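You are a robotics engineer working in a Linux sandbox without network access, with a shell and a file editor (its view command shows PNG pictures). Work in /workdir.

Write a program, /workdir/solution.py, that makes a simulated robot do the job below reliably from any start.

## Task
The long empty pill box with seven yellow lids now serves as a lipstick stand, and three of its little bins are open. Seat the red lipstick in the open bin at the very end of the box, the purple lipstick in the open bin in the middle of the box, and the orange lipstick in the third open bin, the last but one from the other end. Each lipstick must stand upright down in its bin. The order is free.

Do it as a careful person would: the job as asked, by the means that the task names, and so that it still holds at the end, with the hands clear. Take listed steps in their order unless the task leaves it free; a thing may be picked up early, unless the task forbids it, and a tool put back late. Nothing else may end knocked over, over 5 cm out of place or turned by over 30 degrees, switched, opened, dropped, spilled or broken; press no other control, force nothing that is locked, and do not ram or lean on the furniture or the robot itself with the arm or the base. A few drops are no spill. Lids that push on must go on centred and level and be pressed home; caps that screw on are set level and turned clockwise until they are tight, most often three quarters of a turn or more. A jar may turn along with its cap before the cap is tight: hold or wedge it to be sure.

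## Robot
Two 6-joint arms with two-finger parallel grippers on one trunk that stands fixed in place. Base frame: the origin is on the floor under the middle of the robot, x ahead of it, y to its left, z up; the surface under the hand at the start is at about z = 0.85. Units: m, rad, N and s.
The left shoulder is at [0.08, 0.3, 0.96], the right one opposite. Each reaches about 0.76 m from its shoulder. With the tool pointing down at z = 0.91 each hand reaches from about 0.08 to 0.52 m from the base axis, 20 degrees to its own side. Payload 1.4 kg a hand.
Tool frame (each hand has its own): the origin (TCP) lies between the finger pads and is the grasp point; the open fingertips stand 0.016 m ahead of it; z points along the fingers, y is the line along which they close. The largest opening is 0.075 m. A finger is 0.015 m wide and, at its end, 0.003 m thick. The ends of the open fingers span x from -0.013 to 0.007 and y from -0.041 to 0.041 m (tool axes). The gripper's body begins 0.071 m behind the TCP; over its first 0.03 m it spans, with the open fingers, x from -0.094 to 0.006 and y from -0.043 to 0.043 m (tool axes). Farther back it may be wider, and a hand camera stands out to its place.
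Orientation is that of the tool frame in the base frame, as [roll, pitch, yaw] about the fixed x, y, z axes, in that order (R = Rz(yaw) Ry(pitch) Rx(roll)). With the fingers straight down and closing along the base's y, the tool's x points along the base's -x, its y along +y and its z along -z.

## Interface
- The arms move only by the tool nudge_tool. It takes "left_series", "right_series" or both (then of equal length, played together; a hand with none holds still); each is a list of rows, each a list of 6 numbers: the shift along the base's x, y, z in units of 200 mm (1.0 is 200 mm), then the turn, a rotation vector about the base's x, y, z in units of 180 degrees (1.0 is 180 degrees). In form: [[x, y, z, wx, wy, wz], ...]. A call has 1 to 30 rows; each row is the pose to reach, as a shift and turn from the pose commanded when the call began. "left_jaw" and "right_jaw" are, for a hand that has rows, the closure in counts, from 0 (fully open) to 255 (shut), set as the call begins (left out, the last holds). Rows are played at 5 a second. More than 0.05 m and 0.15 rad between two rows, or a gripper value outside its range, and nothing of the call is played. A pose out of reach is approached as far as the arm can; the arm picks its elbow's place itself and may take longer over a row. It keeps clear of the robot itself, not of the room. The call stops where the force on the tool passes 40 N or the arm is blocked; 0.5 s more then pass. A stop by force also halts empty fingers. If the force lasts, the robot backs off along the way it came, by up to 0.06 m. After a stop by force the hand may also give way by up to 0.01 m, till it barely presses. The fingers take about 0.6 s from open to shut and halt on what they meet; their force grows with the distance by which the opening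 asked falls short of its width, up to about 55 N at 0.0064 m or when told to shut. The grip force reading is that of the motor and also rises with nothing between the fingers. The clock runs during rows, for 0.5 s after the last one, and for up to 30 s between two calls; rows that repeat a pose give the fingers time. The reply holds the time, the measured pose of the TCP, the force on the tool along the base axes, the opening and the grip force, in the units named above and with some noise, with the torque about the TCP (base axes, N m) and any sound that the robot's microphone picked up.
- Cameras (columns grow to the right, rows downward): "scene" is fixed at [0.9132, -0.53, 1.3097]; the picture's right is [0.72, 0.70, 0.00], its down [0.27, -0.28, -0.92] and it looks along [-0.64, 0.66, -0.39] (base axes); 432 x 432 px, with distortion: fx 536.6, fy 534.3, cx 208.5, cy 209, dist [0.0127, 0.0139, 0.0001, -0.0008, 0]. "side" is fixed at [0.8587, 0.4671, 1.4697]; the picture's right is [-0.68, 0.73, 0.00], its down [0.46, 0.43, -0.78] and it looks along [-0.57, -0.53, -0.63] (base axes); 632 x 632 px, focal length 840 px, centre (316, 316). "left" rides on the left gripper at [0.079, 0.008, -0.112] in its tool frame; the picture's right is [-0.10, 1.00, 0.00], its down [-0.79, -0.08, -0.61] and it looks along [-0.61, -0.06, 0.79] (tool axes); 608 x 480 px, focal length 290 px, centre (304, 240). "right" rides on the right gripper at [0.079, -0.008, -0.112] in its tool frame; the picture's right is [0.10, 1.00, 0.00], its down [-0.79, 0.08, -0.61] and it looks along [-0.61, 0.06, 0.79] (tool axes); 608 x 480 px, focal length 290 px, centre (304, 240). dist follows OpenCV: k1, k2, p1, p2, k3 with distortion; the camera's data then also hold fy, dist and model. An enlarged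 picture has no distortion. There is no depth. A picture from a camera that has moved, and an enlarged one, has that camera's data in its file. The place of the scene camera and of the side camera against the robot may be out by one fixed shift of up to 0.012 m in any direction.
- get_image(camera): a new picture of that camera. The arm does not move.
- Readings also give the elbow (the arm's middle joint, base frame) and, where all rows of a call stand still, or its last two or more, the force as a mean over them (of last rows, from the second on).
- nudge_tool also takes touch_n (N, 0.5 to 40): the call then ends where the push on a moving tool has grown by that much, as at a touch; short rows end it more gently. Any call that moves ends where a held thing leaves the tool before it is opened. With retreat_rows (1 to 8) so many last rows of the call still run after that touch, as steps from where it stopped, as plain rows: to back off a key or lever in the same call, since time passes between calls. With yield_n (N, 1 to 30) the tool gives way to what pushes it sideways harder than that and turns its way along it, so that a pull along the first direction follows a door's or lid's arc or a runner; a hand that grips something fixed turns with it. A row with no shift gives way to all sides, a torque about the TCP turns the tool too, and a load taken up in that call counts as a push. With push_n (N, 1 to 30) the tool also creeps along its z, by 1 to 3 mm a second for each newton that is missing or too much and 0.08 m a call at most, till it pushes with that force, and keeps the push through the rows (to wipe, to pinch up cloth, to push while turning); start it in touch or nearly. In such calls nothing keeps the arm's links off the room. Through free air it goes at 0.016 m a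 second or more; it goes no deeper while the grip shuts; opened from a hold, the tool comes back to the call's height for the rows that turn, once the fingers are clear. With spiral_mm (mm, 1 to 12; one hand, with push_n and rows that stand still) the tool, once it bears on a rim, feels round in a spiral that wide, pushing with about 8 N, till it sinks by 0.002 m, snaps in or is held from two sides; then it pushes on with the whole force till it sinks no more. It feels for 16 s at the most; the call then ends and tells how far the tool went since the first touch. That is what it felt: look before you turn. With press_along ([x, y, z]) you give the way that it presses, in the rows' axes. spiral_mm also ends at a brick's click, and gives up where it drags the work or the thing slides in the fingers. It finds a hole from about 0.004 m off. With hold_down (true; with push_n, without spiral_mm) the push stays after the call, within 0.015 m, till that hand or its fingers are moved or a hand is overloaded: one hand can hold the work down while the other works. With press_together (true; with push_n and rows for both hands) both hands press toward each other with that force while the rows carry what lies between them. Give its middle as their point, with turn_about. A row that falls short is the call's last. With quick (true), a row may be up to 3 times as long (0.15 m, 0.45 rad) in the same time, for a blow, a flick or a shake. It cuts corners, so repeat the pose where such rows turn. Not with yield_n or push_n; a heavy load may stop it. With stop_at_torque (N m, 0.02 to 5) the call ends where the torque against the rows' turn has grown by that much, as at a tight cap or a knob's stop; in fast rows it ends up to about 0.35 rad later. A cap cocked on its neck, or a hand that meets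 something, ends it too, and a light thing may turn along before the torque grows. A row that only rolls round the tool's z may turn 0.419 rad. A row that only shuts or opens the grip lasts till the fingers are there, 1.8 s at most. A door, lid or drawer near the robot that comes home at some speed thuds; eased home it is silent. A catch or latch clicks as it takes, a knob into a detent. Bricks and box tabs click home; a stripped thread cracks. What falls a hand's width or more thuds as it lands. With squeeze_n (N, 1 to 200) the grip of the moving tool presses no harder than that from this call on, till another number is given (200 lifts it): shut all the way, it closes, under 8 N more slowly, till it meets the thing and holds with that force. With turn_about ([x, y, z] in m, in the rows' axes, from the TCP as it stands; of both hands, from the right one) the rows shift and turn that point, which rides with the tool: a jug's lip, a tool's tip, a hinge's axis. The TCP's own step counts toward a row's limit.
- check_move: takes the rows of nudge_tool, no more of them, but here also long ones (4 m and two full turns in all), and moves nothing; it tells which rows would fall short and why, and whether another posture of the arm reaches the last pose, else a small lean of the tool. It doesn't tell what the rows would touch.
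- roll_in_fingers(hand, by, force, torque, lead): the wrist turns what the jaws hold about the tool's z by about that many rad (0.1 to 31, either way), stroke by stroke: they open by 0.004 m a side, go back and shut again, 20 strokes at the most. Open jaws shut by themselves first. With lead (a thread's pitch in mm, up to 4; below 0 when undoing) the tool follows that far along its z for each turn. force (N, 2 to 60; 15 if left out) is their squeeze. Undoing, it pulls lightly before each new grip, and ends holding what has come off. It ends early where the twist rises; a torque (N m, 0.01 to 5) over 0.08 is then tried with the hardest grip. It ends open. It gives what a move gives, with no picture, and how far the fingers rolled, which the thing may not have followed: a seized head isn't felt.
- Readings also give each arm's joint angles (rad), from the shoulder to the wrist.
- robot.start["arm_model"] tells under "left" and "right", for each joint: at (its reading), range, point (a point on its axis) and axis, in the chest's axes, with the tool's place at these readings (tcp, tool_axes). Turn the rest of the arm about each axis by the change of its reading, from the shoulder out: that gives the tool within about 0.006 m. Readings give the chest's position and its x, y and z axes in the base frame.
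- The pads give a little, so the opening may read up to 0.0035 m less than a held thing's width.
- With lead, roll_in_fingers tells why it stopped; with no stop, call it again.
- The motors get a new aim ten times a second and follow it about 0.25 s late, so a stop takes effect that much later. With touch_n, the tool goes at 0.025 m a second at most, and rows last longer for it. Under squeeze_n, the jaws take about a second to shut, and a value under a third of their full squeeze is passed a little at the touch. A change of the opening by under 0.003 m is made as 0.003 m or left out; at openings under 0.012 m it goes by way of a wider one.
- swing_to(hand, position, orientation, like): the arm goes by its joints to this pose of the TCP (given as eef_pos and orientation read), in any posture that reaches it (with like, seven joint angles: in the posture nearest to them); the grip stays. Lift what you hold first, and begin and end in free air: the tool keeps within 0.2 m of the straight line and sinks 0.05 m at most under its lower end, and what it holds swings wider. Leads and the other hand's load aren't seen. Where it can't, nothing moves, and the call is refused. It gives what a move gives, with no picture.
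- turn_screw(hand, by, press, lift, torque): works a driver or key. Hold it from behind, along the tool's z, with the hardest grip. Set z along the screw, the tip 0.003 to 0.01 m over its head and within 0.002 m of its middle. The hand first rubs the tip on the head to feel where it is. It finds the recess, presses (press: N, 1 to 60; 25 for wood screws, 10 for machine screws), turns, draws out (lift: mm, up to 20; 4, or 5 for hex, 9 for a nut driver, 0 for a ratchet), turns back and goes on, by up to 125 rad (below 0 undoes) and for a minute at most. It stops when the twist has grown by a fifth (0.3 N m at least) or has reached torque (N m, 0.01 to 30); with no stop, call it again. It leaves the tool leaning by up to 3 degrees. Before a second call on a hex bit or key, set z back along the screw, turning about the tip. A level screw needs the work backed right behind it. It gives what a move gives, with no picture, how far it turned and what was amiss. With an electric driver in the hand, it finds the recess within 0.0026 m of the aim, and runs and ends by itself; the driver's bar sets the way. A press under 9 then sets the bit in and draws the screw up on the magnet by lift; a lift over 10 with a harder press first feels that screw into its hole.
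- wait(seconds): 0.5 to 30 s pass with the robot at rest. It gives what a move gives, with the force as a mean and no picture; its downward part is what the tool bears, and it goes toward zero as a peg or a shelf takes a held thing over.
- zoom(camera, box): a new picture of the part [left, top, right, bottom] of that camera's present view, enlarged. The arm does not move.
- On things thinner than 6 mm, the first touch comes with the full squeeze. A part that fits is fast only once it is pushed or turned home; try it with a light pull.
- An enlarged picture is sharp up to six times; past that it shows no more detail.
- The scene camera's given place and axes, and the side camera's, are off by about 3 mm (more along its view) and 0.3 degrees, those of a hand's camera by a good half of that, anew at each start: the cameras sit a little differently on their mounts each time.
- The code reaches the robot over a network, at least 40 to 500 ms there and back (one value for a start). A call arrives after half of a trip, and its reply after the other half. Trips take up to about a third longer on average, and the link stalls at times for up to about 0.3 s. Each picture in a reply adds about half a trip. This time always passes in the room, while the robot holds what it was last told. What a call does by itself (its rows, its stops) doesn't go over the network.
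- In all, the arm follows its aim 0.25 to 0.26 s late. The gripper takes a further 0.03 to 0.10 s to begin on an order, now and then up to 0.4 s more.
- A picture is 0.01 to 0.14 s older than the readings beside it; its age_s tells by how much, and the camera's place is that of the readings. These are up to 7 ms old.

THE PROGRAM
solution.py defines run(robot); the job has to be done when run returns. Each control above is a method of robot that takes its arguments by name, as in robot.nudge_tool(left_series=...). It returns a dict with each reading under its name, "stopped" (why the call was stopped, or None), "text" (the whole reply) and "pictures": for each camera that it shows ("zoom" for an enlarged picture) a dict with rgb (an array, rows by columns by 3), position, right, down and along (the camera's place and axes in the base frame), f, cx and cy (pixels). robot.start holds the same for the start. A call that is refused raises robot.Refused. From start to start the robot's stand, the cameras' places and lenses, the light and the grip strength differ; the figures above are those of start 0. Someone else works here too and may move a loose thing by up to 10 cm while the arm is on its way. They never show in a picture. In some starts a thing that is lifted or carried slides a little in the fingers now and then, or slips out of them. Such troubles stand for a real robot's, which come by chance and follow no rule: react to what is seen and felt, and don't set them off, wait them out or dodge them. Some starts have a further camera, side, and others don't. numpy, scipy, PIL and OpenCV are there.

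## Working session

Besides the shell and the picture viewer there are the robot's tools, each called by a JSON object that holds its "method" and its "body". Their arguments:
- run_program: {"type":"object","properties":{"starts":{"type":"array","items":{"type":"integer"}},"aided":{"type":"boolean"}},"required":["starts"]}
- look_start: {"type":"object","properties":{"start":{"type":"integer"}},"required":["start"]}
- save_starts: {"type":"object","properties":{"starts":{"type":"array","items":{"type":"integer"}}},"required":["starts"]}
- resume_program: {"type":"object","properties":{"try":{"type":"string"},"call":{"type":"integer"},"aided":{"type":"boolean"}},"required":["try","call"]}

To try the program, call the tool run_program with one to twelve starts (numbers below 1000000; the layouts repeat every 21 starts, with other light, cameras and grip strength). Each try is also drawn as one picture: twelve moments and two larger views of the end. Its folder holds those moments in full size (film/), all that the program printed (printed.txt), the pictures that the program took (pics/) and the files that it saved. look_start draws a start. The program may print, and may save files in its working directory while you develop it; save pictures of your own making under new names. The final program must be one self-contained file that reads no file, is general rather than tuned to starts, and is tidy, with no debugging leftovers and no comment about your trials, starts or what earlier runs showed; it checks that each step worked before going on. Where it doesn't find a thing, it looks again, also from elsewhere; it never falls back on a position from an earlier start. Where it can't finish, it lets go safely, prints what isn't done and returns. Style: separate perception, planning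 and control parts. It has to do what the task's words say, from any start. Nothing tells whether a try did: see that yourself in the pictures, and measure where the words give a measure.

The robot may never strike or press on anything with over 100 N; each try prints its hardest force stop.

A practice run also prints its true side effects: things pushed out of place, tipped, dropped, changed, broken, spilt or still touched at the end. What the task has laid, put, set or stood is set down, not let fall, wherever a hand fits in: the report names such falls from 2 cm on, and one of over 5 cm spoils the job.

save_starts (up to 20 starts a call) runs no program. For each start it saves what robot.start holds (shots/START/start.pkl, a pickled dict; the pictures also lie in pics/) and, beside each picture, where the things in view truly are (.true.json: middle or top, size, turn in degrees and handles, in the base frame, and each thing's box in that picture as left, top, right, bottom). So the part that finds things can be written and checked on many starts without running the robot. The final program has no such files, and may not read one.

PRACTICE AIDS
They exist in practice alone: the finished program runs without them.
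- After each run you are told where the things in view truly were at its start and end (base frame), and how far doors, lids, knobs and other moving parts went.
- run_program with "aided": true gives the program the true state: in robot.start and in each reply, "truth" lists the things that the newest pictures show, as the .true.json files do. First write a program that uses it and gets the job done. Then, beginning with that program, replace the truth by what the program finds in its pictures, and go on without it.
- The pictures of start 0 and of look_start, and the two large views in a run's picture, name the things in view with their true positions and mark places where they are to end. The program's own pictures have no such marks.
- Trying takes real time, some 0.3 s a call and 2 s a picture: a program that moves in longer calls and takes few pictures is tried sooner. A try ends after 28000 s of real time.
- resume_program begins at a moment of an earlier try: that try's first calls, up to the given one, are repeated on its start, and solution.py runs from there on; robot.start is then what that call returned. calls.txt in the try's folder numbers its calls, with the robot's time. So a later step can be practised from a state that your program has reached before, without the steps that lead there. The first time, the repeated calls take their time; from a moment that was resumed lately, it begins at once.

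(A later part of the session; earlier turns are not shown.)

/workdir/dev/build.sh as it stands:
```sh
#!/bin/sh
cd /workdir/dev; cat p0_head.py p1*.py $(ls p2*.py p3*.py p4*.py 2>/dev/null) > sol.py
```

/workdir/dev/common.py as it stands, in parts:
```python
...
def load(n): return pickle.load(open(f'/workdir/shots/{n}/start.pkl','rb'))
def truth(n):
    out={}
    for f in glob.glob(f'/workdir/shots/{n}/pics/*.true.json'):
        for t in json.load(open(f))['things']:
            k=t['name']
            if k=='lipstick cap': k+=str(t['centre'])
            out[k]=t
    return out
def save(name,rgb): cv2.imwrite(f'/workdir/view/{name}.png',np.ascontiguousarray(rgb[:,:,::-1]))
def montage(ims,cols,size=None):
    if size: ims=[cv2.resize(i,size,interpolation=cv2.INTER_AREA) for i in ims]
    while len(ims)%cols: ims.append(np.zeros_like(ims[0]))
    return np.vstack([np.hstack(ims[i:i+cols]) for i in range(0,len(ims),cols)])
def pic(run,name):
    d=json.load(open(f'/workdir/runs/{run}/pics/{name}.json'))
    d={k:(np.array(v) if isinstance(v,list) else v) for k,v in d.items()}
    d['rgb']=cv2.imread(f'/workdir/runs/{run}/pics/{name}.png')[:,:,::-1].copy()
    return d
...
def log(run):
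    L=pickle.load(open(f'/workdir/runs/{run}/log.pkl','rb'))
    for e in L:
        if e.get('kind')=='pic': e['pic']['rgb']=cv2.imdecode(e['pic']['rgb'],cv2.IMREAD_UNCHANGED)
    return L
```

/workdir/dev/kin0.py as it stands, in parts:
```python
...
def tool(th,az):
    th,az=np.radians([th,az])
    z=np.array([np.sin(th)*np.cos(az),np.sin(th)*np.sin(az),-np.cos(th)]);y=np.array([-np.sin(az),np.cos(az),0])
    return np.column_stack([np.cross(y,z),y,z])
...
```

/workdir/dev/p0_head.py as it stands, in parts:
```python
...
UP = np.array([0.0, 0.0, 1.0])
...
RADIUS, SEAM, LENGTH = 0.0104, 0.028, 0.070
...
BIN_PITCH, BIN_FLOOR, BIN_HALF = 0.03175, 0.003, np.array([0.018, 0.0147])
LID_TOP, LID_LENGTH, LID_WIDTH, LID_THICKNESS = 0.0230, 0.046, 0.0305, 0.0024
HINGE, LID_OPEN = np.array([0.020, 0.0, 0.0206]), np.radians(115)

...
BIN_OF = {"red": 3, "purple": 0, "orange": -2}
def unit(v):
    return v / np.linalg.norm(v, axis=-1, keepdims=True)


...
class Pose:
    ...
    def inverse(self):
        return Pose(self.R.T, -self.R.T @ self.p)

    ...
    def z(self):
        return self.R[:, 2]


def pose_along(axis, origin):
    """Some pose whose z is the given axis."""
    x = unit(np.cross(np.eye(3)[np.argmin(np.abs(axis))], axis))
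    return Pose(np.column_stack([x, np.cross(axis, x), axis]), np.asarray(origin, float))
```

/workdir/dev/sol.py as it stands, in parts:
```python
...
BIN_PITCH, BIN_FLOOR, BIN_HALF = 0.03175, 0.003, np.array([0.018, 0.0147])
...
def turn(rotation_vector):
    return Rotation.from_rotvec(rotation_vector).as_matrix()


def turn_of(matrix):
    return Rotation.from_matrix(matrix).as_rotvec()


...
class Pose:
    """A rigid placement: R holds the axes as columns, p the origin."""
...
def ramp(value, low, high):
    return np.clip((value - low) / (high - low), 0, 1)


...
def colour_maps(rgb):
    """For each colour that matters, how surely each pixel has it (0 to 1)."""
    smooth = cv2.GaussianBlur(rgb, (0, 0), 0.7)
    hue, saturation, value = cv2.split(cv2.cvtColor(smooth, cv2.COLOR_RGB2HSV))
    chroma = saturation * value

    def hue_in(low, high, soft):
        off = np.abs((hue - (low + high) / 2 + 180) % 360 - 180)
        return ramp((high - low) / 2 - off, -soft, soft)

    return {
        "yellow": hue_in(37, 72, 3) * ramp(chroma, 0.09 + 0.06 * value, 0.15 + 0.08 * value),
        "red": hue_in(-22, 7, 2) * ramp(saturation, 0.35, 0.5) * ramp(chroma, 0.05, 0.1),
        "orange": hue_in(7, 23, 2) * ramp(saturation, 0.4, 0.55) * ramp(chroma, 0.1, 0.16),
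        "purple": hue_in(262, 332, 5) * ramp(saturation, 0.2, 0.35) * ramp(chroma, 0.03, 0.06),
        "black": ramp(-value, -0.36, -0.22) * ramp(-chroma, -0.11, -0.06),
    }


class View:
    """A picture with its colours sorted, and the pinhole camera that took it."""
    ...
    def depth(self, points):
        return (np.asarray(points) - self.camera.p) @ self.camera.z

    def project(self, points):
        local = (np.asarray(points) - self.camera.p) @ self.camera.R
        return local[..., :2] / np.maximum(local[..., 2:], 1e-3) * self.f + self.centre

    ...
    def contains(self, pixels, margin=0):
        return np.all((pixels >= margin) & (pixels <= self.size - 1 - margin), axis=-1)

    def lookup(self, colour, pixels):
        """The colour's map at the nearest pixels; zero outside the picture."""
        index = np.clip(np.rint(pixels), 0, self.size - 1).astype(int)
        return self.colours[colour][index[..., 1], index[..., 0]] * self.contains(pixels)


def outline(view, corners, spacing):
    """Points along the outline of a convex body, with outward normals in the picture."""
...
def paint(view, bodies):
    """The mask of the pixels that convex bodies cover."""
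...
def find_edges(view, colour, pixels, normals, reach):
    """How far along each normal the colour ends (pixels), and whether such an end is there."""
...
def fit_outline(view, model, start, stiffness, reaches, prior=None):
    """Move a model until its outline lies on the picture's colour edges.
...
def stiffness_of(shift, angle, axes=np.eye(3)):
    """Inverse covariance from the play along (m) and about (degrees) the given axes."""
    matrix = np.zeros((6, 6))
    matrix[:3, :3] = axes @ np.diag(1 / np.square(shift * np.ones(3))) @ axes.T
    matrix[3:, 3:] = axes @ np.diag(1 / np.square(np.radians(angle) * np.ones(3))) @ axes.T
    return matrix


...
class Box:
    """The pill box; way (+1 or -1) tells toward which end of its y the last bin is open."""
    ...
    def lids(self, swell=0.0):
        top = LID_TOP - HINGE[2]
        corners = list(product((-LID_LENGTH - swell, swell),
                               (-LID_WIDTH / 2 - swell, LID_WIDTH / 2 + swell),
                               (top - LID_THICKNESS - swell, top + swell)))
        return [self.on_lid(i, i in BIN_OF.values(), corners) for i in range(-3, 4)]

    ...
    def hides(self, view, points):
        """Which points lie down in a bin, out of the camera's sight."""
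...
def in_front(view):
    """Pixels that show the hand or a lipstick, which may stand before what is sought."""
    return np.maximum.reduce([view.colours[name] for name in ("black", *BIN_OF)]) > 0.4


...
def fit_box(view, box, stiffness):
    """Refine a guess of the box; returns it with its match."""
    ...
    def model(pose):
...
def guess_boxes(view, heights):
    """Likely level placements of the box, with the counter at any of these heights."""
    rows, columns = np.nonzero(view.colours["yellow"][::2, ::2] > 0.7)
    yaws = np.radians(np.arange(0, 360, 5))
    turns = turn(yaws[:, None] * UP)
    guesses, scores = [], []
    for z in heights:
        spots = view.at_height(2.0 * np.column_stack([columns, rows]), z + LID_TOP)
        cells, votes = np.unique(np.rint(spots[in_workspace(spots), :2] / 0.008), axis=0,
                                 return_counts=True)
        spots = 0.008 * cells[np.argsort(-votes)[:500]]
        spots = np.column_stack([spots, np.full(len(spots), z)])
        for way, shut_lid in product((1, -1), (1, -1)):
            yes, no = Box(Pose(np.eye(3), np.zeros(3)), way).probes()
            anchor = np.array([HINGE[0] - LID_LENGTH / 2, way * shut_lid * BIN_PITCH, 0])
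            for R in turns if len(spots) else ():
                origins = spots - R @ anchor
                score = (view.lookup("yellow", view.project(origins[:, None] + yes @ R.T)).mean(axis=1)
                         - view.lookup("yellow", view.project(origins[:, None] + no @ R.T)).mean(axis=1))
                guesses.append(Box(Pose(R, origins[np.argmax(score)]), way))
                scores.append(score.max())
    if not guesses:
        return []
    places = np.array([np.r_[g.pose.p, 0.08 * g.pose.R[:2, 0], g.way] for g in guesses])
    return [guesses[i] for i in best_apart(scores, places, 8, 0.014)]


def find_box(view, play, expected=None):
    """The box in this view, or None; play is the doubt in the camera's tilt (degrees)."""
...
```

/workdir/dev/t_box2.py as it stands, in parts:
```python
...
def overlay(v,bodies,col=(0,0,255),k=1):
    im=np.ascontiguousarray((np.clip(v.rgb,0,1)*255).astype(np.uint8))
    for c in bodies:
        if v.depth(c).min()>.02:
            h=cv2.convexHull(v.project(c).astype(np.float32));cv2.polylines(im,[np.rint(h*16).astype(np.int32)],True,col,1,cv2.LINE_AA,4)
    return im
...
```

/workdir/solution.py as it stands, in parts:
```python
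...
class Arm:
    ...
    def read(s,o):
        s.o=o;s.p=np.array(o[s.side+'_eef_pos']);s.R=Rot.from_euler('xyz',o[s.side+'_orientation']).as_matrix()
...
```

View /workdir/view/a.png

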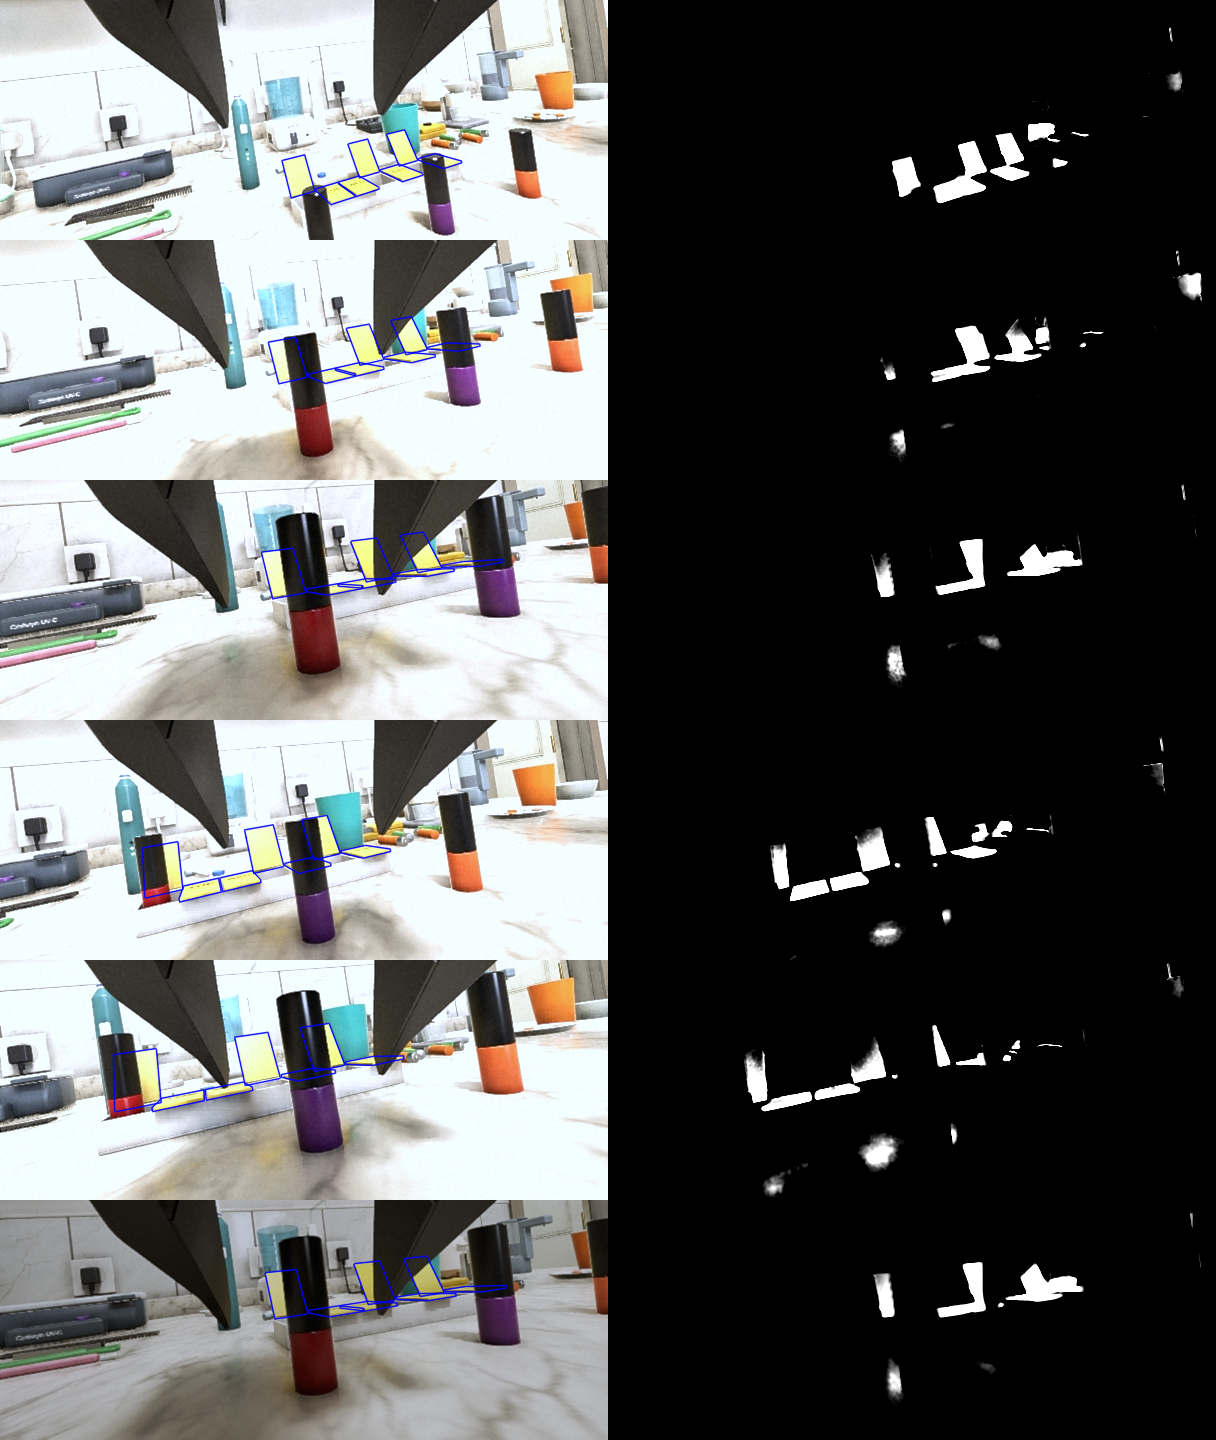

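```bash
cd /workdir/dev; cat > t_hist.py <<'E'
from common import *
from sol import *
D=pickle.load(open('boxhand2.pkl','rb'))
items=[(p,b) for n,l,p,b,H,Ht,m,tr in D if m>.55]
for n in range(40):
    s=load(n)
    for cam in ('scene','side'):
        items.append((s['pictures'][cam],find_box(View(s['pictures'][cam]),.3)))
P=[];N=[]
for p,b in items:
    v=View(p);hsv=cv2.cvtColor(cv2.GaussianBlur(v.rgb,(0,0),.7),cv2.COLOR_RGB2HSV)
    L=paint(v,b.lids()).astype(np.uint8);k=np.ones((5,5),np.uint8)
    fr=cv2.dilate(in_front(v).astype(np.uint8),k)>0
    i=(cv2.erode(L,k)>0)&~fr;o=paint(v,b.lids(.015))&~(cv2.dilate(L,np.ones((7,7),np.uint8))>0)
    for A,m in ((P,i),(N,o)):
        x=hsv[m]
        if len(x): A.append(x[np.random.randint(len(x),size=1500)])
P=np.concatenate(P);N=np.concatenate(N)
ims=[]
for lo,hi in ((0,.3),(.3,.5),(.5,.75),(.75,.93),(.93,2)):
    ch=[]
    for X in (P,N):
        X=X[(X[:,2]>=lo)&(X[:,2]<hi)]
        h=np.histogram2d(X[:,1]*X[:,2],X[:,0],[np.linspace(0,.6,61),np.linspace(10,90,41)])[0]
        ch.append(np.clip(np.log1p(h)/6,0,1)*255)
    im=cv2.resize(np.dstack([ch[0],ch[1],ch[1]]).astype(np.uint8),(320,480),interpolation=cv2.INTER_NEAREST)
    for c in (.1,.2,.3,.4,.5): im[int(c/.6*480)]=120
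    for h in range(20,90,10): im[:,(h-10)*4]=120
    im[:,0]=255;ims.append(im)
save('a',np.hstack(ims))
E
python3 t_hist.py
cat > t_cal.py <<'E'
from common import *
import sol
from sol import *
from scipy.optimize import minimize
D=pickle.load(open('boxhand2.pkl','rb'))
items=[(View(p),b) for n,l,p,b,H,Ht,m,tr in D[::3] if m>.85 and ('hover' in l or 'left' in l)]
for nm in ('001_zoom','002_zoom','003_zoom','005_zoom','006_zoom','007_zoom'):
    v=View(pic('004_start5',nm));b=Box(Pose(np.eye(3),np.array([.58,0,.85])),1)
    for i in range(3): b,m=fit_box(v,b,stiffness_of(.05,[1,1,5]))
    print(nm,round(m,2),b.pose.p)
    if m>.4: items.append((v,b))
print(len(items))
names=['len','wid','th','top','hx','hz','back','open']
x=np.array([.046,.0305,.0024,.023,.02,.0206,0,np.radians(115)])
def lids(b,x):
    top=x[3]-x[5];c=list(product((-x[0],x[6]),(-x[1]/2,x[1]/2),(top-x[2],top)))
    return [(b.pose@Pose(turn([0,x[7]*(i in(3,0,-2)),0]),np.array([x[4],i*BIN_PITCH,x[5]])))(c) for i in range(-3,4)]
for it in range(4):
    A=np.zeros((8,8));g=np.zeros(8);res=[];sw=[]
    for j,(v,b) in enumerate(items):
        ls=lids(b,x);taken=paint(v,ls)|(cv2.dilate(in_front(v).astype(np.uint8),np.ones((3,3),np.uint8))>0)
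        J=[];r=[]
        dl=[lids(b,x+1e-5*e) for e in np.eye(8)]
        for k,l in enumerate(ls):
            if v.depth(l).min()<.03: continue
            P,n=outline(v,l,3.);u=v.project(P);ok=v.contains(u,6)
            for o in (2,4):
                q=np.clip(np.rint(u+o*n),0,v.size-1).astype(int);ok&=~taken[q[:,1],q[:,0]]
            if not ok.any(): continue
            P,n,u=P[ok],n[ok],u[ok];e,f=find_edges(v,'yellow',u,n,4)
            P,n,u,e=P[f],n[f],u[f],e[f]
            W=np.c_[P,np.ones(len(P))]@np.linalg.pinv(np.c_[l,np.ones(8)])
            cols=[((v.project(W@d[k])-u)*n).sum(1)/1e-5 for d in dl]
            cols+=[((v.project(P+1e-5*a)-u)*n).sum(1)/1e-5 for a in np.eye(3)]+[((v.project(P+1e-5*np.cross(a,P-b.pose.p))-u)*n).sum(1)/1e-5 for a in np.eye(3)]+[np.ones(len(P))]
            J.append(np.array(cols).T);r.append(e)
        J=np.concatenate(J);r=np.concatenate(r);w=1/(1+(r/1.2)**2)**2
        H=J.T@(J*w[:,None]);h=J.T@(r*w);H[14,14]+=20;H[8:14,8:14]+=np.eye(6)*1e2
        K=np.linalg.solve(H[8:,8:],np.c_[H[8:,:8],h[8:]])
        A+=H[:8,:8]-H[:8,8:]@K[:,:8];g+=h[:8]-H[:8,8:]@K[:,8];res.append(np.median(np.abs(r)));items[j]=(v,b,K)
    A+=np.diag([1e4,1e4,1e4,1e14,1e14,1e4,1e4,1e12]);dx=np.linalg.solve(A,g);x+=dx
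    for j,(v,b,K) in enumerate(items):
        d=K[:,8]-K[:,:8]@dx;sw.append(d[6]);items[j]=(v,Box(Pose(turn(d[3:6])@b.pose.R,b.pose.p+d[:3]),1))
    print(dict(zip(names,np.round(x*1e3,2).tolist())),np.round(np.mean(res),3),np.round(np.percentile(sw,[5,50,95]),2))
E
python3 t_cal.py
```

```text
001_zoom 0.95 [ 0.5808 -0.0005  0.8427]
002_zoom 0.96 [ 0.581  -0.0005  0.8427]
003_zoom 0.95 [ 0.5807 -0.0069  0.8491]
005_zoom 0.93 [ 0.5783 -0.0086  0.8369]
006_zoom 0.95 [ 0.5772 -0.0121  0.8349]
007_zoom 0.95 [ 0.5773 -0.0119  0.835 ]
35
{'len': 45.8, 'wid': 29.98, 'th': 2.37, 'top': 23.0, 'hx': 20.0, 'hz': 20.96, 'back': -0.44, 'open': 2007.13} 0.583 [-0.19  0.    0.31]
{'len': 45.7, 'wid': 29.71, 'th': 2.39, 'top': 23.0, 'hx': 20.0, 'hz': 21.05, 'back': -0.77, 'open': 2007.13} 0.368 [-0.12  0.05  0.35]
{'len': 45.66, 'wid': 29.48, 'th': 2.43, 'top': 23.0, 'hx': 20.0, 'hz': 21.1, 'back': -0.91, 'open': 2007.13} 0.318 [-0.09  0.06  0.15]
{'len': 45.65, 'wid': 29.33, 'th': 2.46, 'top': 23.0, 'hx': 20.0, 'hz': 21.11, 'back': -0.96, 'open': 2007.13} 0.286 [-0.05  0.05  0.14]
```

View /workdir/view/a.png

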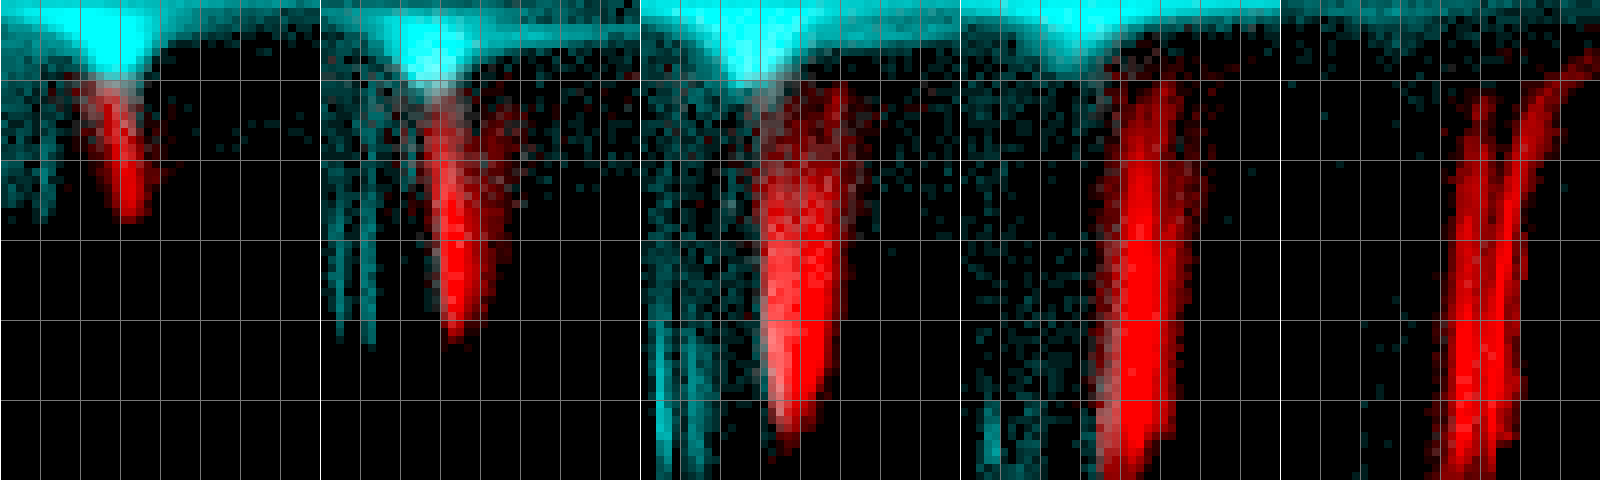

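```bash
cd /workdir/dev; sed -i 's/range(4):$/range(12):/' t_cal.py; python3 t_cal.py | tail -2
python3 - <<'E'
s=open('p0_head.py').read()
s=s.replace("""LID_TOP, LID_LENGTH, LID_WIDTH, LID_THICKNESS = 0.0230, 0.046, 0.0305, 0.0024
HINGE, LID_OPEN = np.array([0.020, 0.0, 0.0206]), np.radians(115)""","""HINGE, LID_OPEN = np.array([0.020, 0.0, 0.0213]), np.radians(115)
LID_SPAN, LID_WIDTH, LID_THICKNESS, LID_TOP = (-0.0457, -0.001), 0.0291, 0.0025, 0.0232""")
open('p0_head.py','w').write(s)
s=open('p1_percept.py').read()
s=s.replace("(-LID_LENGTH - swell, swell)","(LID_SPAN[0] - swell, LID_SPAN[1] + swell)").replace("HINGE[0] - LID_LENGTH / 2","HINGE[0] + np.mean(LID_SPAN)")
s=s.replace("hue_in(37, 72, 3) * ramp(chroma, 0.09 + 0.06 * value, 0.15 + 0.08 * value)","hue_in(34, 85, 3) * ramp(chroma, 0.09, 0.16)")
open('p1_percept.py','w').write(s)
E
cat > p1_percept_b.py <<'E'
def ring(radius, height, count=24):
    angles = np.arange(count) * 2 * np.pi / count
    return np.column_stack([radius * np.cos(angles), radius * np.sin(angles), np.full(count, height)])


def tube(low, high, radius=RADIUS):
    return np.vstack([ring(radius, low), ring(radius, high)])


def lipstick_outline(view, colour, pose, box):
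    """The edges of a lipstick whose foot is at the pose's origin and whose cap is along its z."""
    if view.depth(pose(tube(0, LENGTH))).min() < 0.03:
        return []
    pixel_radius = RADIUS * view.f / view.depth(pose.p)
    points, normals = outline(view, pose(tube(0, LENGTH)), np.clip(pixel_radius / 10, 1.0, 4.0))
    height = (points - pose.p) @ pose.z
    seam = pose(ring(RADIUS, SEAM, 48))
    outward = unit(seam - pose([0, 0, SEAM]))
    seam, outward = (a[(outward * unit(view.camera.p - seam)).sum(axis=1) > 0.3] for a in (seam, outward))
    tangent = unit(view.project(seam + 1e-4 * np.cross(pose.z, outward)) - view.project(seam))
    across = tangent[:, ::-1] * [1, -1]
    toward_cap = view.project(seam + 1e-3 * pose.z) - view.project(seam)
    across *= np.sign((across * toward_cap).sum(axis=1, keepdims=True))
    base, cap = height < SEAM - 0.002, height > SEAM + 0.002
    if box is not None:
        base &= ~box.hides(view, points)
    return [(colour, points[base], normals[base]), (colour, seam, across),
            ("black", points[cap], normals[cap])]


def lipstick_match(view, colour, pose, box=None):
    """How well a lipstick there explains the picture (0 to 1)."""
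    if view.depth(pose(tube(-0.008, LENGTH))).min() < 0.03:
        return 0.0
    angles, heights = np.meshgrid(np.arange(24) * np.pi / 12, np.arange(0.002, LENGTH - 0.001, 0.003))
    outward = np.column_stack([np.cos(angles).ravel(), np.sin(angles).ravel(), np.zeros(angles.size)])
    points = pose(RADIUS * outward + heights.reshape(-1, 1) * UP)
    facing = ((outward @ pose.R.T) * unit(view.camera.p - points)).sum(axis=1)
    pixels = view.project(points)
    shown = (facing > 0.4 * facing.max()) & view.contains(pixels)
    if box is not None:
        shown &= ~box.hides(view, points)
    base, cap = shown & (heights.ravel() < SEAM - 0.001), shown & (heights.ravel() > SEAM + 0.002)
    if base.sum() < 6 or cap.sum() < 20:
        return 0.0
    patch = view.colours[colour] > 0.5
    own = (patch & paint(view, [pose(tube(-0.001, SEAM + 0.001, RADIUS + 0.001))])).sum()
    near = (patch & paint(view, [pose(tube(-0.008, SEAM + 0.008, RADIUS + 0.007))])).sum()
    coloured = (view.lookup(colour, pixels[base]) > 0.5).mean()
    capped = (view.lookup("black", pixels[cap]) > 0.3).mean()
    return coloured * min(capped / 0.7, 1) * own / max(near, 1)


def fit_lipstick(view, colour, pose, stiffness, box=None, prior=None):
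    """Refine a guess of a lipstick; returns its pose, its match and the share of agreeing edges."""
    widest = int(np.clip(0.8 * RADIUS * view.f / max(view.depth(pose.p), 0.05), 4, 40))
    reaches = [widest, widest, widest, (widest + 3) // 2, (widest + 9) // 4, 3, 3]
    pose, agree = fit_outline(view, lambda at: lipstick_outline(view, colour, at, box),
                              pose, stiffness, reaches, prior)
    return pose, lipstick_match(view, colour, pose, box), agree


def blobs(view, colour):
    """Middle and area of each patch of a colour, the largest first."""
    mask = cv2.morphologyEx((view.colours[colour] > 0.5).astype(np.uint8), cv2.MORPH_CLOSE,
                            np.ones((3, 3), np.uint8))
    _, _, stats, middles = cv2.connectedComponentsWithStats(mask)
    found = [(middle, stat[cv2.CC_STAT_AREA]) for middle, stat in zip(middles[1:], stats[1:])]
    return sorted((blob for blob in found if blob[1] >= 15), key=lambda blob: -blob[1])


E
./build.sh; python3 t_box2.py; cat > t_lipcol.py <<'E'
from common import *
from sol import *
from t_box2 import overlay
D=pickle.load(open('boxhand2.pkl','rb'))
S={k:[] for k in ('red','orange','purple','black')};ims=[]
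def add(v,c,pose,tag):
    hsv=cv2.cvtColor(cv2.GaussianBlur(v.rgb,(0,0),.7),cv2.COLOR_RGB2HSV)
    p,m,a=fit_lipstick(v,c,pose,stiffness_of(.02,[1,1,1]))
    if m<.8 and len(ims)<24 and v.contains(v.project(pose.p),20):
        u=v.project(p([0,0,.035]));h=int(.06*v.f/v.depth(p.p))
        ims.append(cv2.resize(cv2.getRectSubPix(overlay(v,[p(tube(0,LENGTH))]),(2*h,2*h),tuple(map(float,u))),(220,220)));print(tag,c,round(m,2),round(a,2),end='; ')
    if m<.5: return
    for k,(lo,hi) in ((c,(.006,.02)),('black',(.036,.064))):
        x=hsv[paint(v,[p(tube(lo,hi,.0075))])]
        if len(x): S[k].append(x[np.random.randint(len(x),size=300)])
for n,l,p,b,H,Ht,m,tr in D:
    if m<.6 or l.split()[1] not in('far','near','around'): continue
    v=View(p);C=H@Ht.inverse()
    for t in tr:
        if t['name'].endswith(' lipstick') and abs(t['centre'][2]-.882)<.001: add(v,t['name'].split()[0],C@pose_along(UP,np.array(t['centre'])-[0,0,.032]),(n,l))
for n in range(40):
    s=load(n);t=truth(n)
    for cam in ('scene','side'):
        v=View(s['pictures'][cam]);b=find_box(v,.3);d=b.pose.p-(np.array(t['thursday cell of the morning pill box']['top'])-[0,0,.003])
        for c in BIN_OF: add(v,c,pose_along(UP,np.array(t[c+' lipstick']['centre'])-[0,0,.032]+d),(n,cam))
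print()
for k,x in S.items():
    x=np.concatenate(x);x=np.c_[x,x[:,1]*x[:,2]]
    if k!='purple': x[:,0]=(x[:,0]+180)%360-180
    print(k);print(np.round(np.percentile(x,[.5,3,15,50,85,97,99.5],axis=0).T,2))
save('a',montage(ims,8))
E
python3 t_lipcol.py
```

```text
{'len': 45.67, 'wid': 29.13, 'th': 2.43, 'top': 23.0, 'hx': 20.0, 'hz': 21.01, 'back': -1.08, 'open': 2007.13} 0.262 [-0.02  0.06  0.15]
{'len': 45.67, 'wid': 29.13, 'th': 2.42, 'top': 23.0, 'hx': 20.0, 'hz': 21.0, 'back': -1.09, 'open': 2007.13} 0.264 [-0.02  0.06  0.15]
15 red near 0.76
15 purple around 0.77
35 orange hover 0.49
35 orange hover 0.49
35 orange hover 0.49
35 orange seated 0.49
35 orange opened 0.49
35 orange left 0.24
[0.2364 0.8252 0.884  0.9092 0.9301 0.9603]
(0, 'scene') orange 0.79 0.94; (0, 'side') purple 0.75 0.93; (1, 'side') red 0.75 0.67; (2, 'side') red 0.57 0.71; (2, 'side') purple 0.78 0.94; (3, 'scene') red 0.72 0.92; (3, 'scene') purple 0.63 0.84; (4, 'scene') red 0.7 0.85; (4, 'scene') purple 0.72 0.91; (4, 'scene') orange 0.74 0.91; (4, 'side') orange 0.39 0.72; (5, 'scene') red 0.62 0.69; (5, 'scene') purple 0.79 0.78; (6, 'side') red 0.69 0.7; (6, 'side') purple 0.79 0.91; (7, 'scene') purple 0.75 0.9; (7, 'side') red 0.75 0.81; (7, 'side') purple 0.7 0.87; (8, 'scene') purple 0.65 0.69; (8, 'side') purple 0.77 0.88; (8, 'side') orange 0.72 0.78; (9, 'scene') purple 0.6 0.93; (9, 'scene') orange 0.7 0.94; (10, 'scene') purple 0.74 0.87; 
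red
[[-1.8  -0.89  0.44  2.21  6.9  35.36 41.41]
 [ 0.14  0.17  0.52  0.72  0.78  0.86  0.89]
 [ 0.12  0.16  0.25  0.38  0.47  0.56  0.61]
 [ 0.03  0.03  0.15  0.27  0.34  0.39  0.43]]
orange
[[13.35 13.85 14.41 15.46 18.75 32.97 41.63]
 [ 0.15  0.2   0.65  0.75  0.79  0.82  0.84]
 [ 0.12  0.16  0.46  0.6   0.76  0.91  0.96]
 [ 0.03  0.03  0.34  0.45  0.55  0.63  0.68]]
purple
[[  7.45  27.43 285.21 301.45 314.57 327.33 353.09]
 [  0.13   0.17   0.33   0.47   0.56   0.63   0.69]
 [  0.11   0.13   0.18   0.25   0.35   0.48   0.59]
 [  0.02   0.03   0.07   0.11   0.18   0.26   0.32]]
black
[[-138.11 -112.93   14.82   33.48   40.05   45.79   58.03]
 [   0.02    0.03    0.09    0.21    0.31    0.42    0.51]
 [   0.03    0.05    0.1     0.15    0.19    0.27    0.49]
 [   0.      0.      0.01    0.03    0.05    0.06    0.08]]
```

View /workdir/view/a.png

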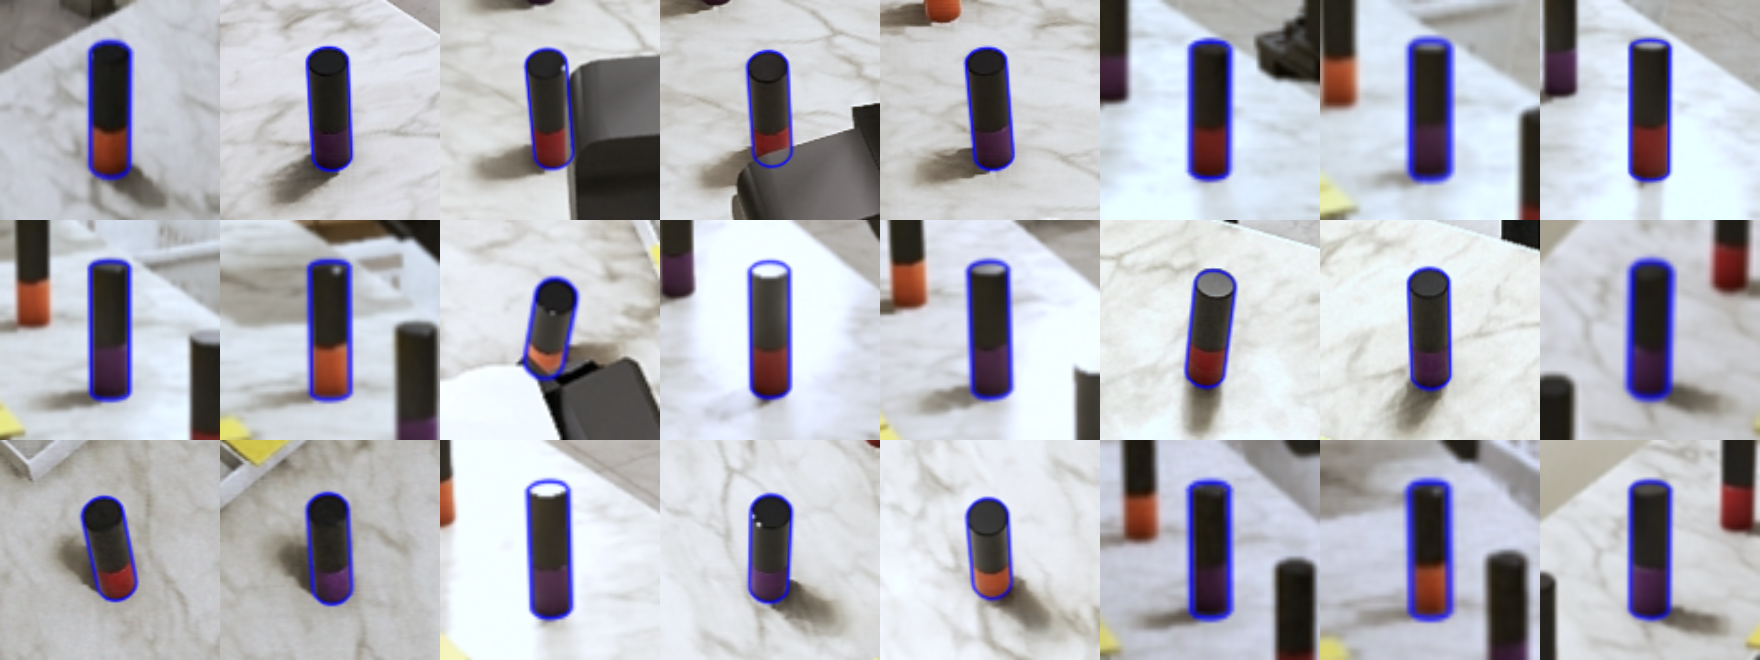

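```bash
cd /workdir/dev; cat > p2_plan.py <<'E'
# ----------------------------------------------------------------------------------------------
# Planning
# ----------------------------------------------------------------------------------------------

class Kinematics:
    """An arm's joints, from the robot's own description; works on many postures at once."""

    def __init__(self, model, chest):
        used = np.linalg.norm(model["axis"], axis=1) > 0.5
        self.rest = np.array(model["at"])[used]
        self.low, self.high = np.array(model["range"])[used].T
        self.axes = unit(np.array(model["axis"])[used]) @ chest.R.T
        self.points = chest(np.array(model["point"])[used])
        tool_axes = Rotation.from_matrix(np.transpose(model["tool_axes"])).as_matrix()
        self.tool = chest @ Pose(tool_axes, np.array(model["tcp"]))

    def forward(self, postures):
        """Tool axes, tool places and Jacobians for rows of joint angles."""
        R, p = np.tile(np.eye(3), (len(postures), 1, 1)), np.zeros((len(postures), 3))
        axes, points = [], []
        for axis, point, angles in zip(self.axes, self.points, (postures - self.rest).T):
            axes.append(R @ axis)
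            points.append(R @ point + p)
            R = R @ turn(angles[:, None] * axis)
            p = points[-1] - R @ point
        tcp = R @ self.tool.p + p
        columns = [np.hstack([np.cross(a, tcp - c), a]) for a, c in zip(axes, points)]
        return R @ self.tool.R, tcp, np.stack(columns, axis=2)

    def poses(self, postures):
        R, p, _ = self.forward(np.atleast_2d(postures))
        return [Pose(*placement) for placement in zip(R, p)]

    def solve(self, poses, seed=None):
        """Joint angles for each pose, and how far (rad) each posture is from the joints' stops."""
        goal_R, goal_p = np.array([pose.R for pose in poses]), np.array([pose.p for pose in poses])
        postures = np.tile(self.rest if seed is None else seed, (len(poses), 1))
        weights = np.array([1, 1, 1, 0.2, 0.2, 0.2])
        for damping in np.geomspace(3e-3, 1e-6, 24):
            R, p, jacobian = self.forward(postures)
            error = np.hstack([goal_p - p, turn_of(goal_R @ R.transpose(0, 2, 1))]) * weights
            if np.abs(error).max() < 1e-6:
                break
            jacobian = jacobian * weights[:, None]
            across = jacobian.transpose(0, 2, 1)
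            step = np.linalg.solve(across @ jacobian + damping * np.eye(6), across @ error[..., None])
            postures = np.clip(postures + np.clip(step[..., 0], -0.4, 0.4), self.low, self.high)
        room = np.minimum(postures - self.low, self.high - postures)
        room[:, ELBOW] -= ELBOW_RESERVE
        return postures, np.where(np.linalg.norm(error, axis=1) < 5e-4, room.min(axis=1), -1.0)

ELBOW, ELBOW_RESERVE = 2, 0.4
E
./build.sh; cat > t_lag.py <<'E'
from common import *
from sol import *
rows=[]
for n in (15,25,9,2,8):
    L=log(f'005_start{n}');s=L[0]['o']
    for side in ('left','right'):
        K=Kinematics(s['arm_model'][side],Pose(np.eye(3),np.array([0,0,.96])))
        M=[e for e in L if e['kind']=='move' and e['side']==side]
        q,_=K.solve([Pose(e['R'],e['p']) for e in M]);c,_=K.solve([Pose(e['cR'],e['cp']) for e in M])
        dq=np.diff(q,axis=0);lag=(c-q)[1:]*1e3
        txt=f'{n} {side:5s}'
        for j in range(6):
            for m in (dq[:,j]>.003,dq[:,j]<-.003):
                txt+=' %5.1f~%3.1f'%(np.median(lag[m,j]),np.std(lag[m,j])) if m.any() else '     -    '
            txt+=' |'
        print(txt)
        if n==8 and side=='left':
            for a,b in list(zip(dq*1e3,lag))[:24]: print('   ',np.round(a),np.round(b,1))
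E
python3 t_lag.py
```

```text
15 left    3.2~1.4  -3.1~3.1 |  11.8~2.3 -11.7~2.2 |   7.2~6.7 -13.0~6.2 |   6.5~4.9  -5.3~7.4 |   4.5~3.3  -2.7~4.9 |   6.5~4.7  -3.1~2.0 |
15 right   4.0~2.5  -1.6~1.2 |  12.4~3.3  -9.9~1.8 |   3.7~5.5  -7.5~10.7 |   2.1~11.9  -9.2~5.0 |   4.8~5.4  -0.2~2.9 |   4.9~2.6  -5.8~1.7 |
25 left    3.5~1.6  -3.7~2.7 |  13.3~2.8  -7.1~5.2 |   2.4~7.3 -12.2~5.9 |   8.2~4.4  -8.6~7.4 |   6.0~2.1  -7.5~4.8 |   3.0~3.3  -5.0~2.5 |
25 right   4.1~0.8  -1.7~1.2 |  11.9~3.3  -9.9~4.2 |   4.4~4.1  -7.7~5.9 |   6.0~7.1  -9.2~3.8 |   7.5~8.1  -2.5~3.8 |   2.4~2.3  -4.5~1.6 |
9 left    2.2~2.8  -2.0~3.9 |  11.9~2.3  -9.5~4.6 |   3.8~6.6 -10.7~5.8 |   8.6~6.1 -10.4~6.7 |   4.2~1.8  -3.3~3.3 |   2.6~3.8  -5.0~1.9 |
9 right   2.1~0.8  -3.4~2.1 |   9.4~1.9 -10.3~4.1 |   6.8~5.0  -9.5~7.6 |  12.1~6.7  -8.6~6.0 |   5.0~0.3  -5.4~3.4 |   3.5~1.9  -4.9~2.2 |
2 left    3.3~2.4  -2.2~1.5 |   8.3~2.4 -11.6~4.1 |   5.8~4.4  -6.9~5.0 |   9.9~5.8 -12.3~6.4 |   3.5~4.4  -1.7~2.5 |   4.6~3.4  -2.8~2.5 |
2 right   2.0~3.3  -6.5~4.2 |  12.7~4.6 -10.5~1.9 |   3.6~6.7  -9.8~4.1 |   1.9~4.0  -6.1~5.5 |   5.4~4.3  -9.2~7.0 |   3.8~3.6  -8.4~1.4 |
8 left    1.5~1.6  -4.2~2.0 |  11.2~2.2 -10.1~3.5 |   0.8~4.6 -11.9~4.9 |  10.6~6.3  -8.0~5.0 |   3.2~2.3  -4.5~3.5 |   1.9~4.0  -4.7~2.1 |
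    [  511.  -724.  1014. -1217.   209.   156.] [  3.4  -6.8  11.  -16.4   3.9  -0.6]
    [  7.  -5.  19. -23.   5.   0.] [  1.3  -8.    9.9 -12.7   3.5   0.6]
    [ -46.  304.   67. -393.  -31.  -24.] [-2.   9.8  7.3 -9.9 -4.1 -1.9]
    [ -4.  14.   6.  -2. -10.  -2.] [-0.9 11.3 -1.9 -2.2 -1.3 -2.7]
    [ -22.  205. -101.  -90.  -17.  -13.] [ -2.2  10.9 -11.6  -8.   -0.7  -4.9]
    [ -1.   4. -13.  -5.   0.  -1.] [ -2.8   6.9  -6.  -11.   -0.8  -5.5]
    [-4.  0. -1. -8. -4. -6.] [ 1.   6.8 -5.3 -3.   3.5  0.9]
    [   2.  -88. -106.  216.    1.    4.] [  2.  -12.3 -15.2  10.6   7.    2.6]
    [ -40.  331. -502.  137.  -25.  -19.] [ -4.2  11.3 -11.1  -2.3  -2.5  -4.5]
    [-21.  39.  16. -47. -16. -18.] [-5.   9.9  3.2 -9.8 -7.7 -3.5]
    [ -5.   1.  11.  -9. -14.  -0.] [-1.1  7.7  7.  -9.3  1.1 -2.3]
    [  2.   8.  24. -28.   7.  -3.] [ -0.3  10.5   7.5 -14.    2.2   0.9]
    [  1.  -1.   9. -11.   1.   3.] [-0.6 13.6 -0.1 -8.   2.2  0.8]
    [  2.  24.  20. -43.   4.   1.] [ 1.5 11.4 -0.8 -4.5  2.1  2. ]
    [  4.  23.   6. -22.   2.   1.] [  1.1   8.5   8.7 -16.7   0.7   3.4]
    [-0.  0.  2. -9. -1. -1.] [ 1.5  8.2  7.1 -7.7  1.5  4.3]
    [   9. -172.   52.  127.    5.    2.] [  1.7 -12.3  -0.6  15.2   3.2  10.3]
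    [-308. -699.  449.  234. -242. -166.] [-7.  -5.9  3.8 17.7 -9.1 -6. ]
    [ 748.  296. -195.   -2.  578.  460.] [ -0.4  11.2 -17.6  14.1   1.3   2. ]
    [ -2.  22. -32.   7.   6.   0.] [  0.8   8.4 -11.9   9.2   6.   -2.4]
    [ -75.  253.   30. -310.  -46.  -58.] [-4.6 15.2 -1.9 -6.  -5.4 -7.1]
    [ -6.  13.   1.  -9. -11.  -6.] [ -4.5  10.9   6.7 -13.3  -6.   -6. ]
    [-46. 172. -99. -67. -33. -31.] [ -4.6   7.8  -0.8 -23.   -9.4  -5. ]
    [ -2.   0.  -0. -21.  -8.  -0.] [ -3.3   3.5  -4.7 -13.8  -5.   -4. ]
8 right   2.1~1.3  -4.5~3.1 |  11.1~2.8  -9.2~3.8 |   2.7~5.9 -12.4~4.6 |   5.3~3.5  -1.8~8.1 |   3.5~3.7  -4.8~3.9 |   2.1~2.1  -5.3~1.3 |
```

```bash
cd /workdir/dev; cat > t_shape.py <<'E'
from common import *
from sol import *
ims=[]
for run,lab,cam in (('005_start2','red hoverscene','scene'),('005_start15','red hoverscene','scene'),('005_start35','purple hoverscene','scene'),('005_start25','red hoverscene','scene')):
    L=log(run);e=[e for e in L if e.get('label')==lab][0];h=[x for x in L if x.get('label')==lab.replace('scene','')][1]
    vh=View(h['pic']);bh=find_box(vh,4);v=View(e['pic']);b=find_box(v,.3,Box(Pose(np.eye(3),bh.pose.p*[1,1,0]+[0,0,.85]),1))
    if b is None: continue
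    H=b.pose@bh.pose.inverse()@Pose(h['R'],h['p'])
    u=v.project(H([0,0,-.07]));k=4;w=115
    im=cv2.getRectSubPix(e['pic']['rgb'],(2*w,2*w),tuple(map(float,u)));im=(255*(im/255.)**.6).astype(np.uint8);im=cv2.resize(im,None,fx=k,fy=k,interpolation=cv2.INTER_CUBIC)
    f=lambda P: tuple(np.rint((v.project(H(P))-u+w)*k).astype(int).tolist())
    for x in np.arange(-.12,.101,.02): cv2.line(im,f([x,0,.02]),f([x,0,-.2]),(255,0,0) if abs(x)<1e-6 else (0,200,255),1)
    for z in np.arange(-.2,.021,.02): cv2.line(im,f([-.12,0,z]),f([.1,0,z]),(255,0,0) if abs(z)<1e-6 else (0,200,255),1)
    ims.append(im)
save('a',montage(ims[:2],2))
E
python3 t_shape.py
```

```text
(no output)
```

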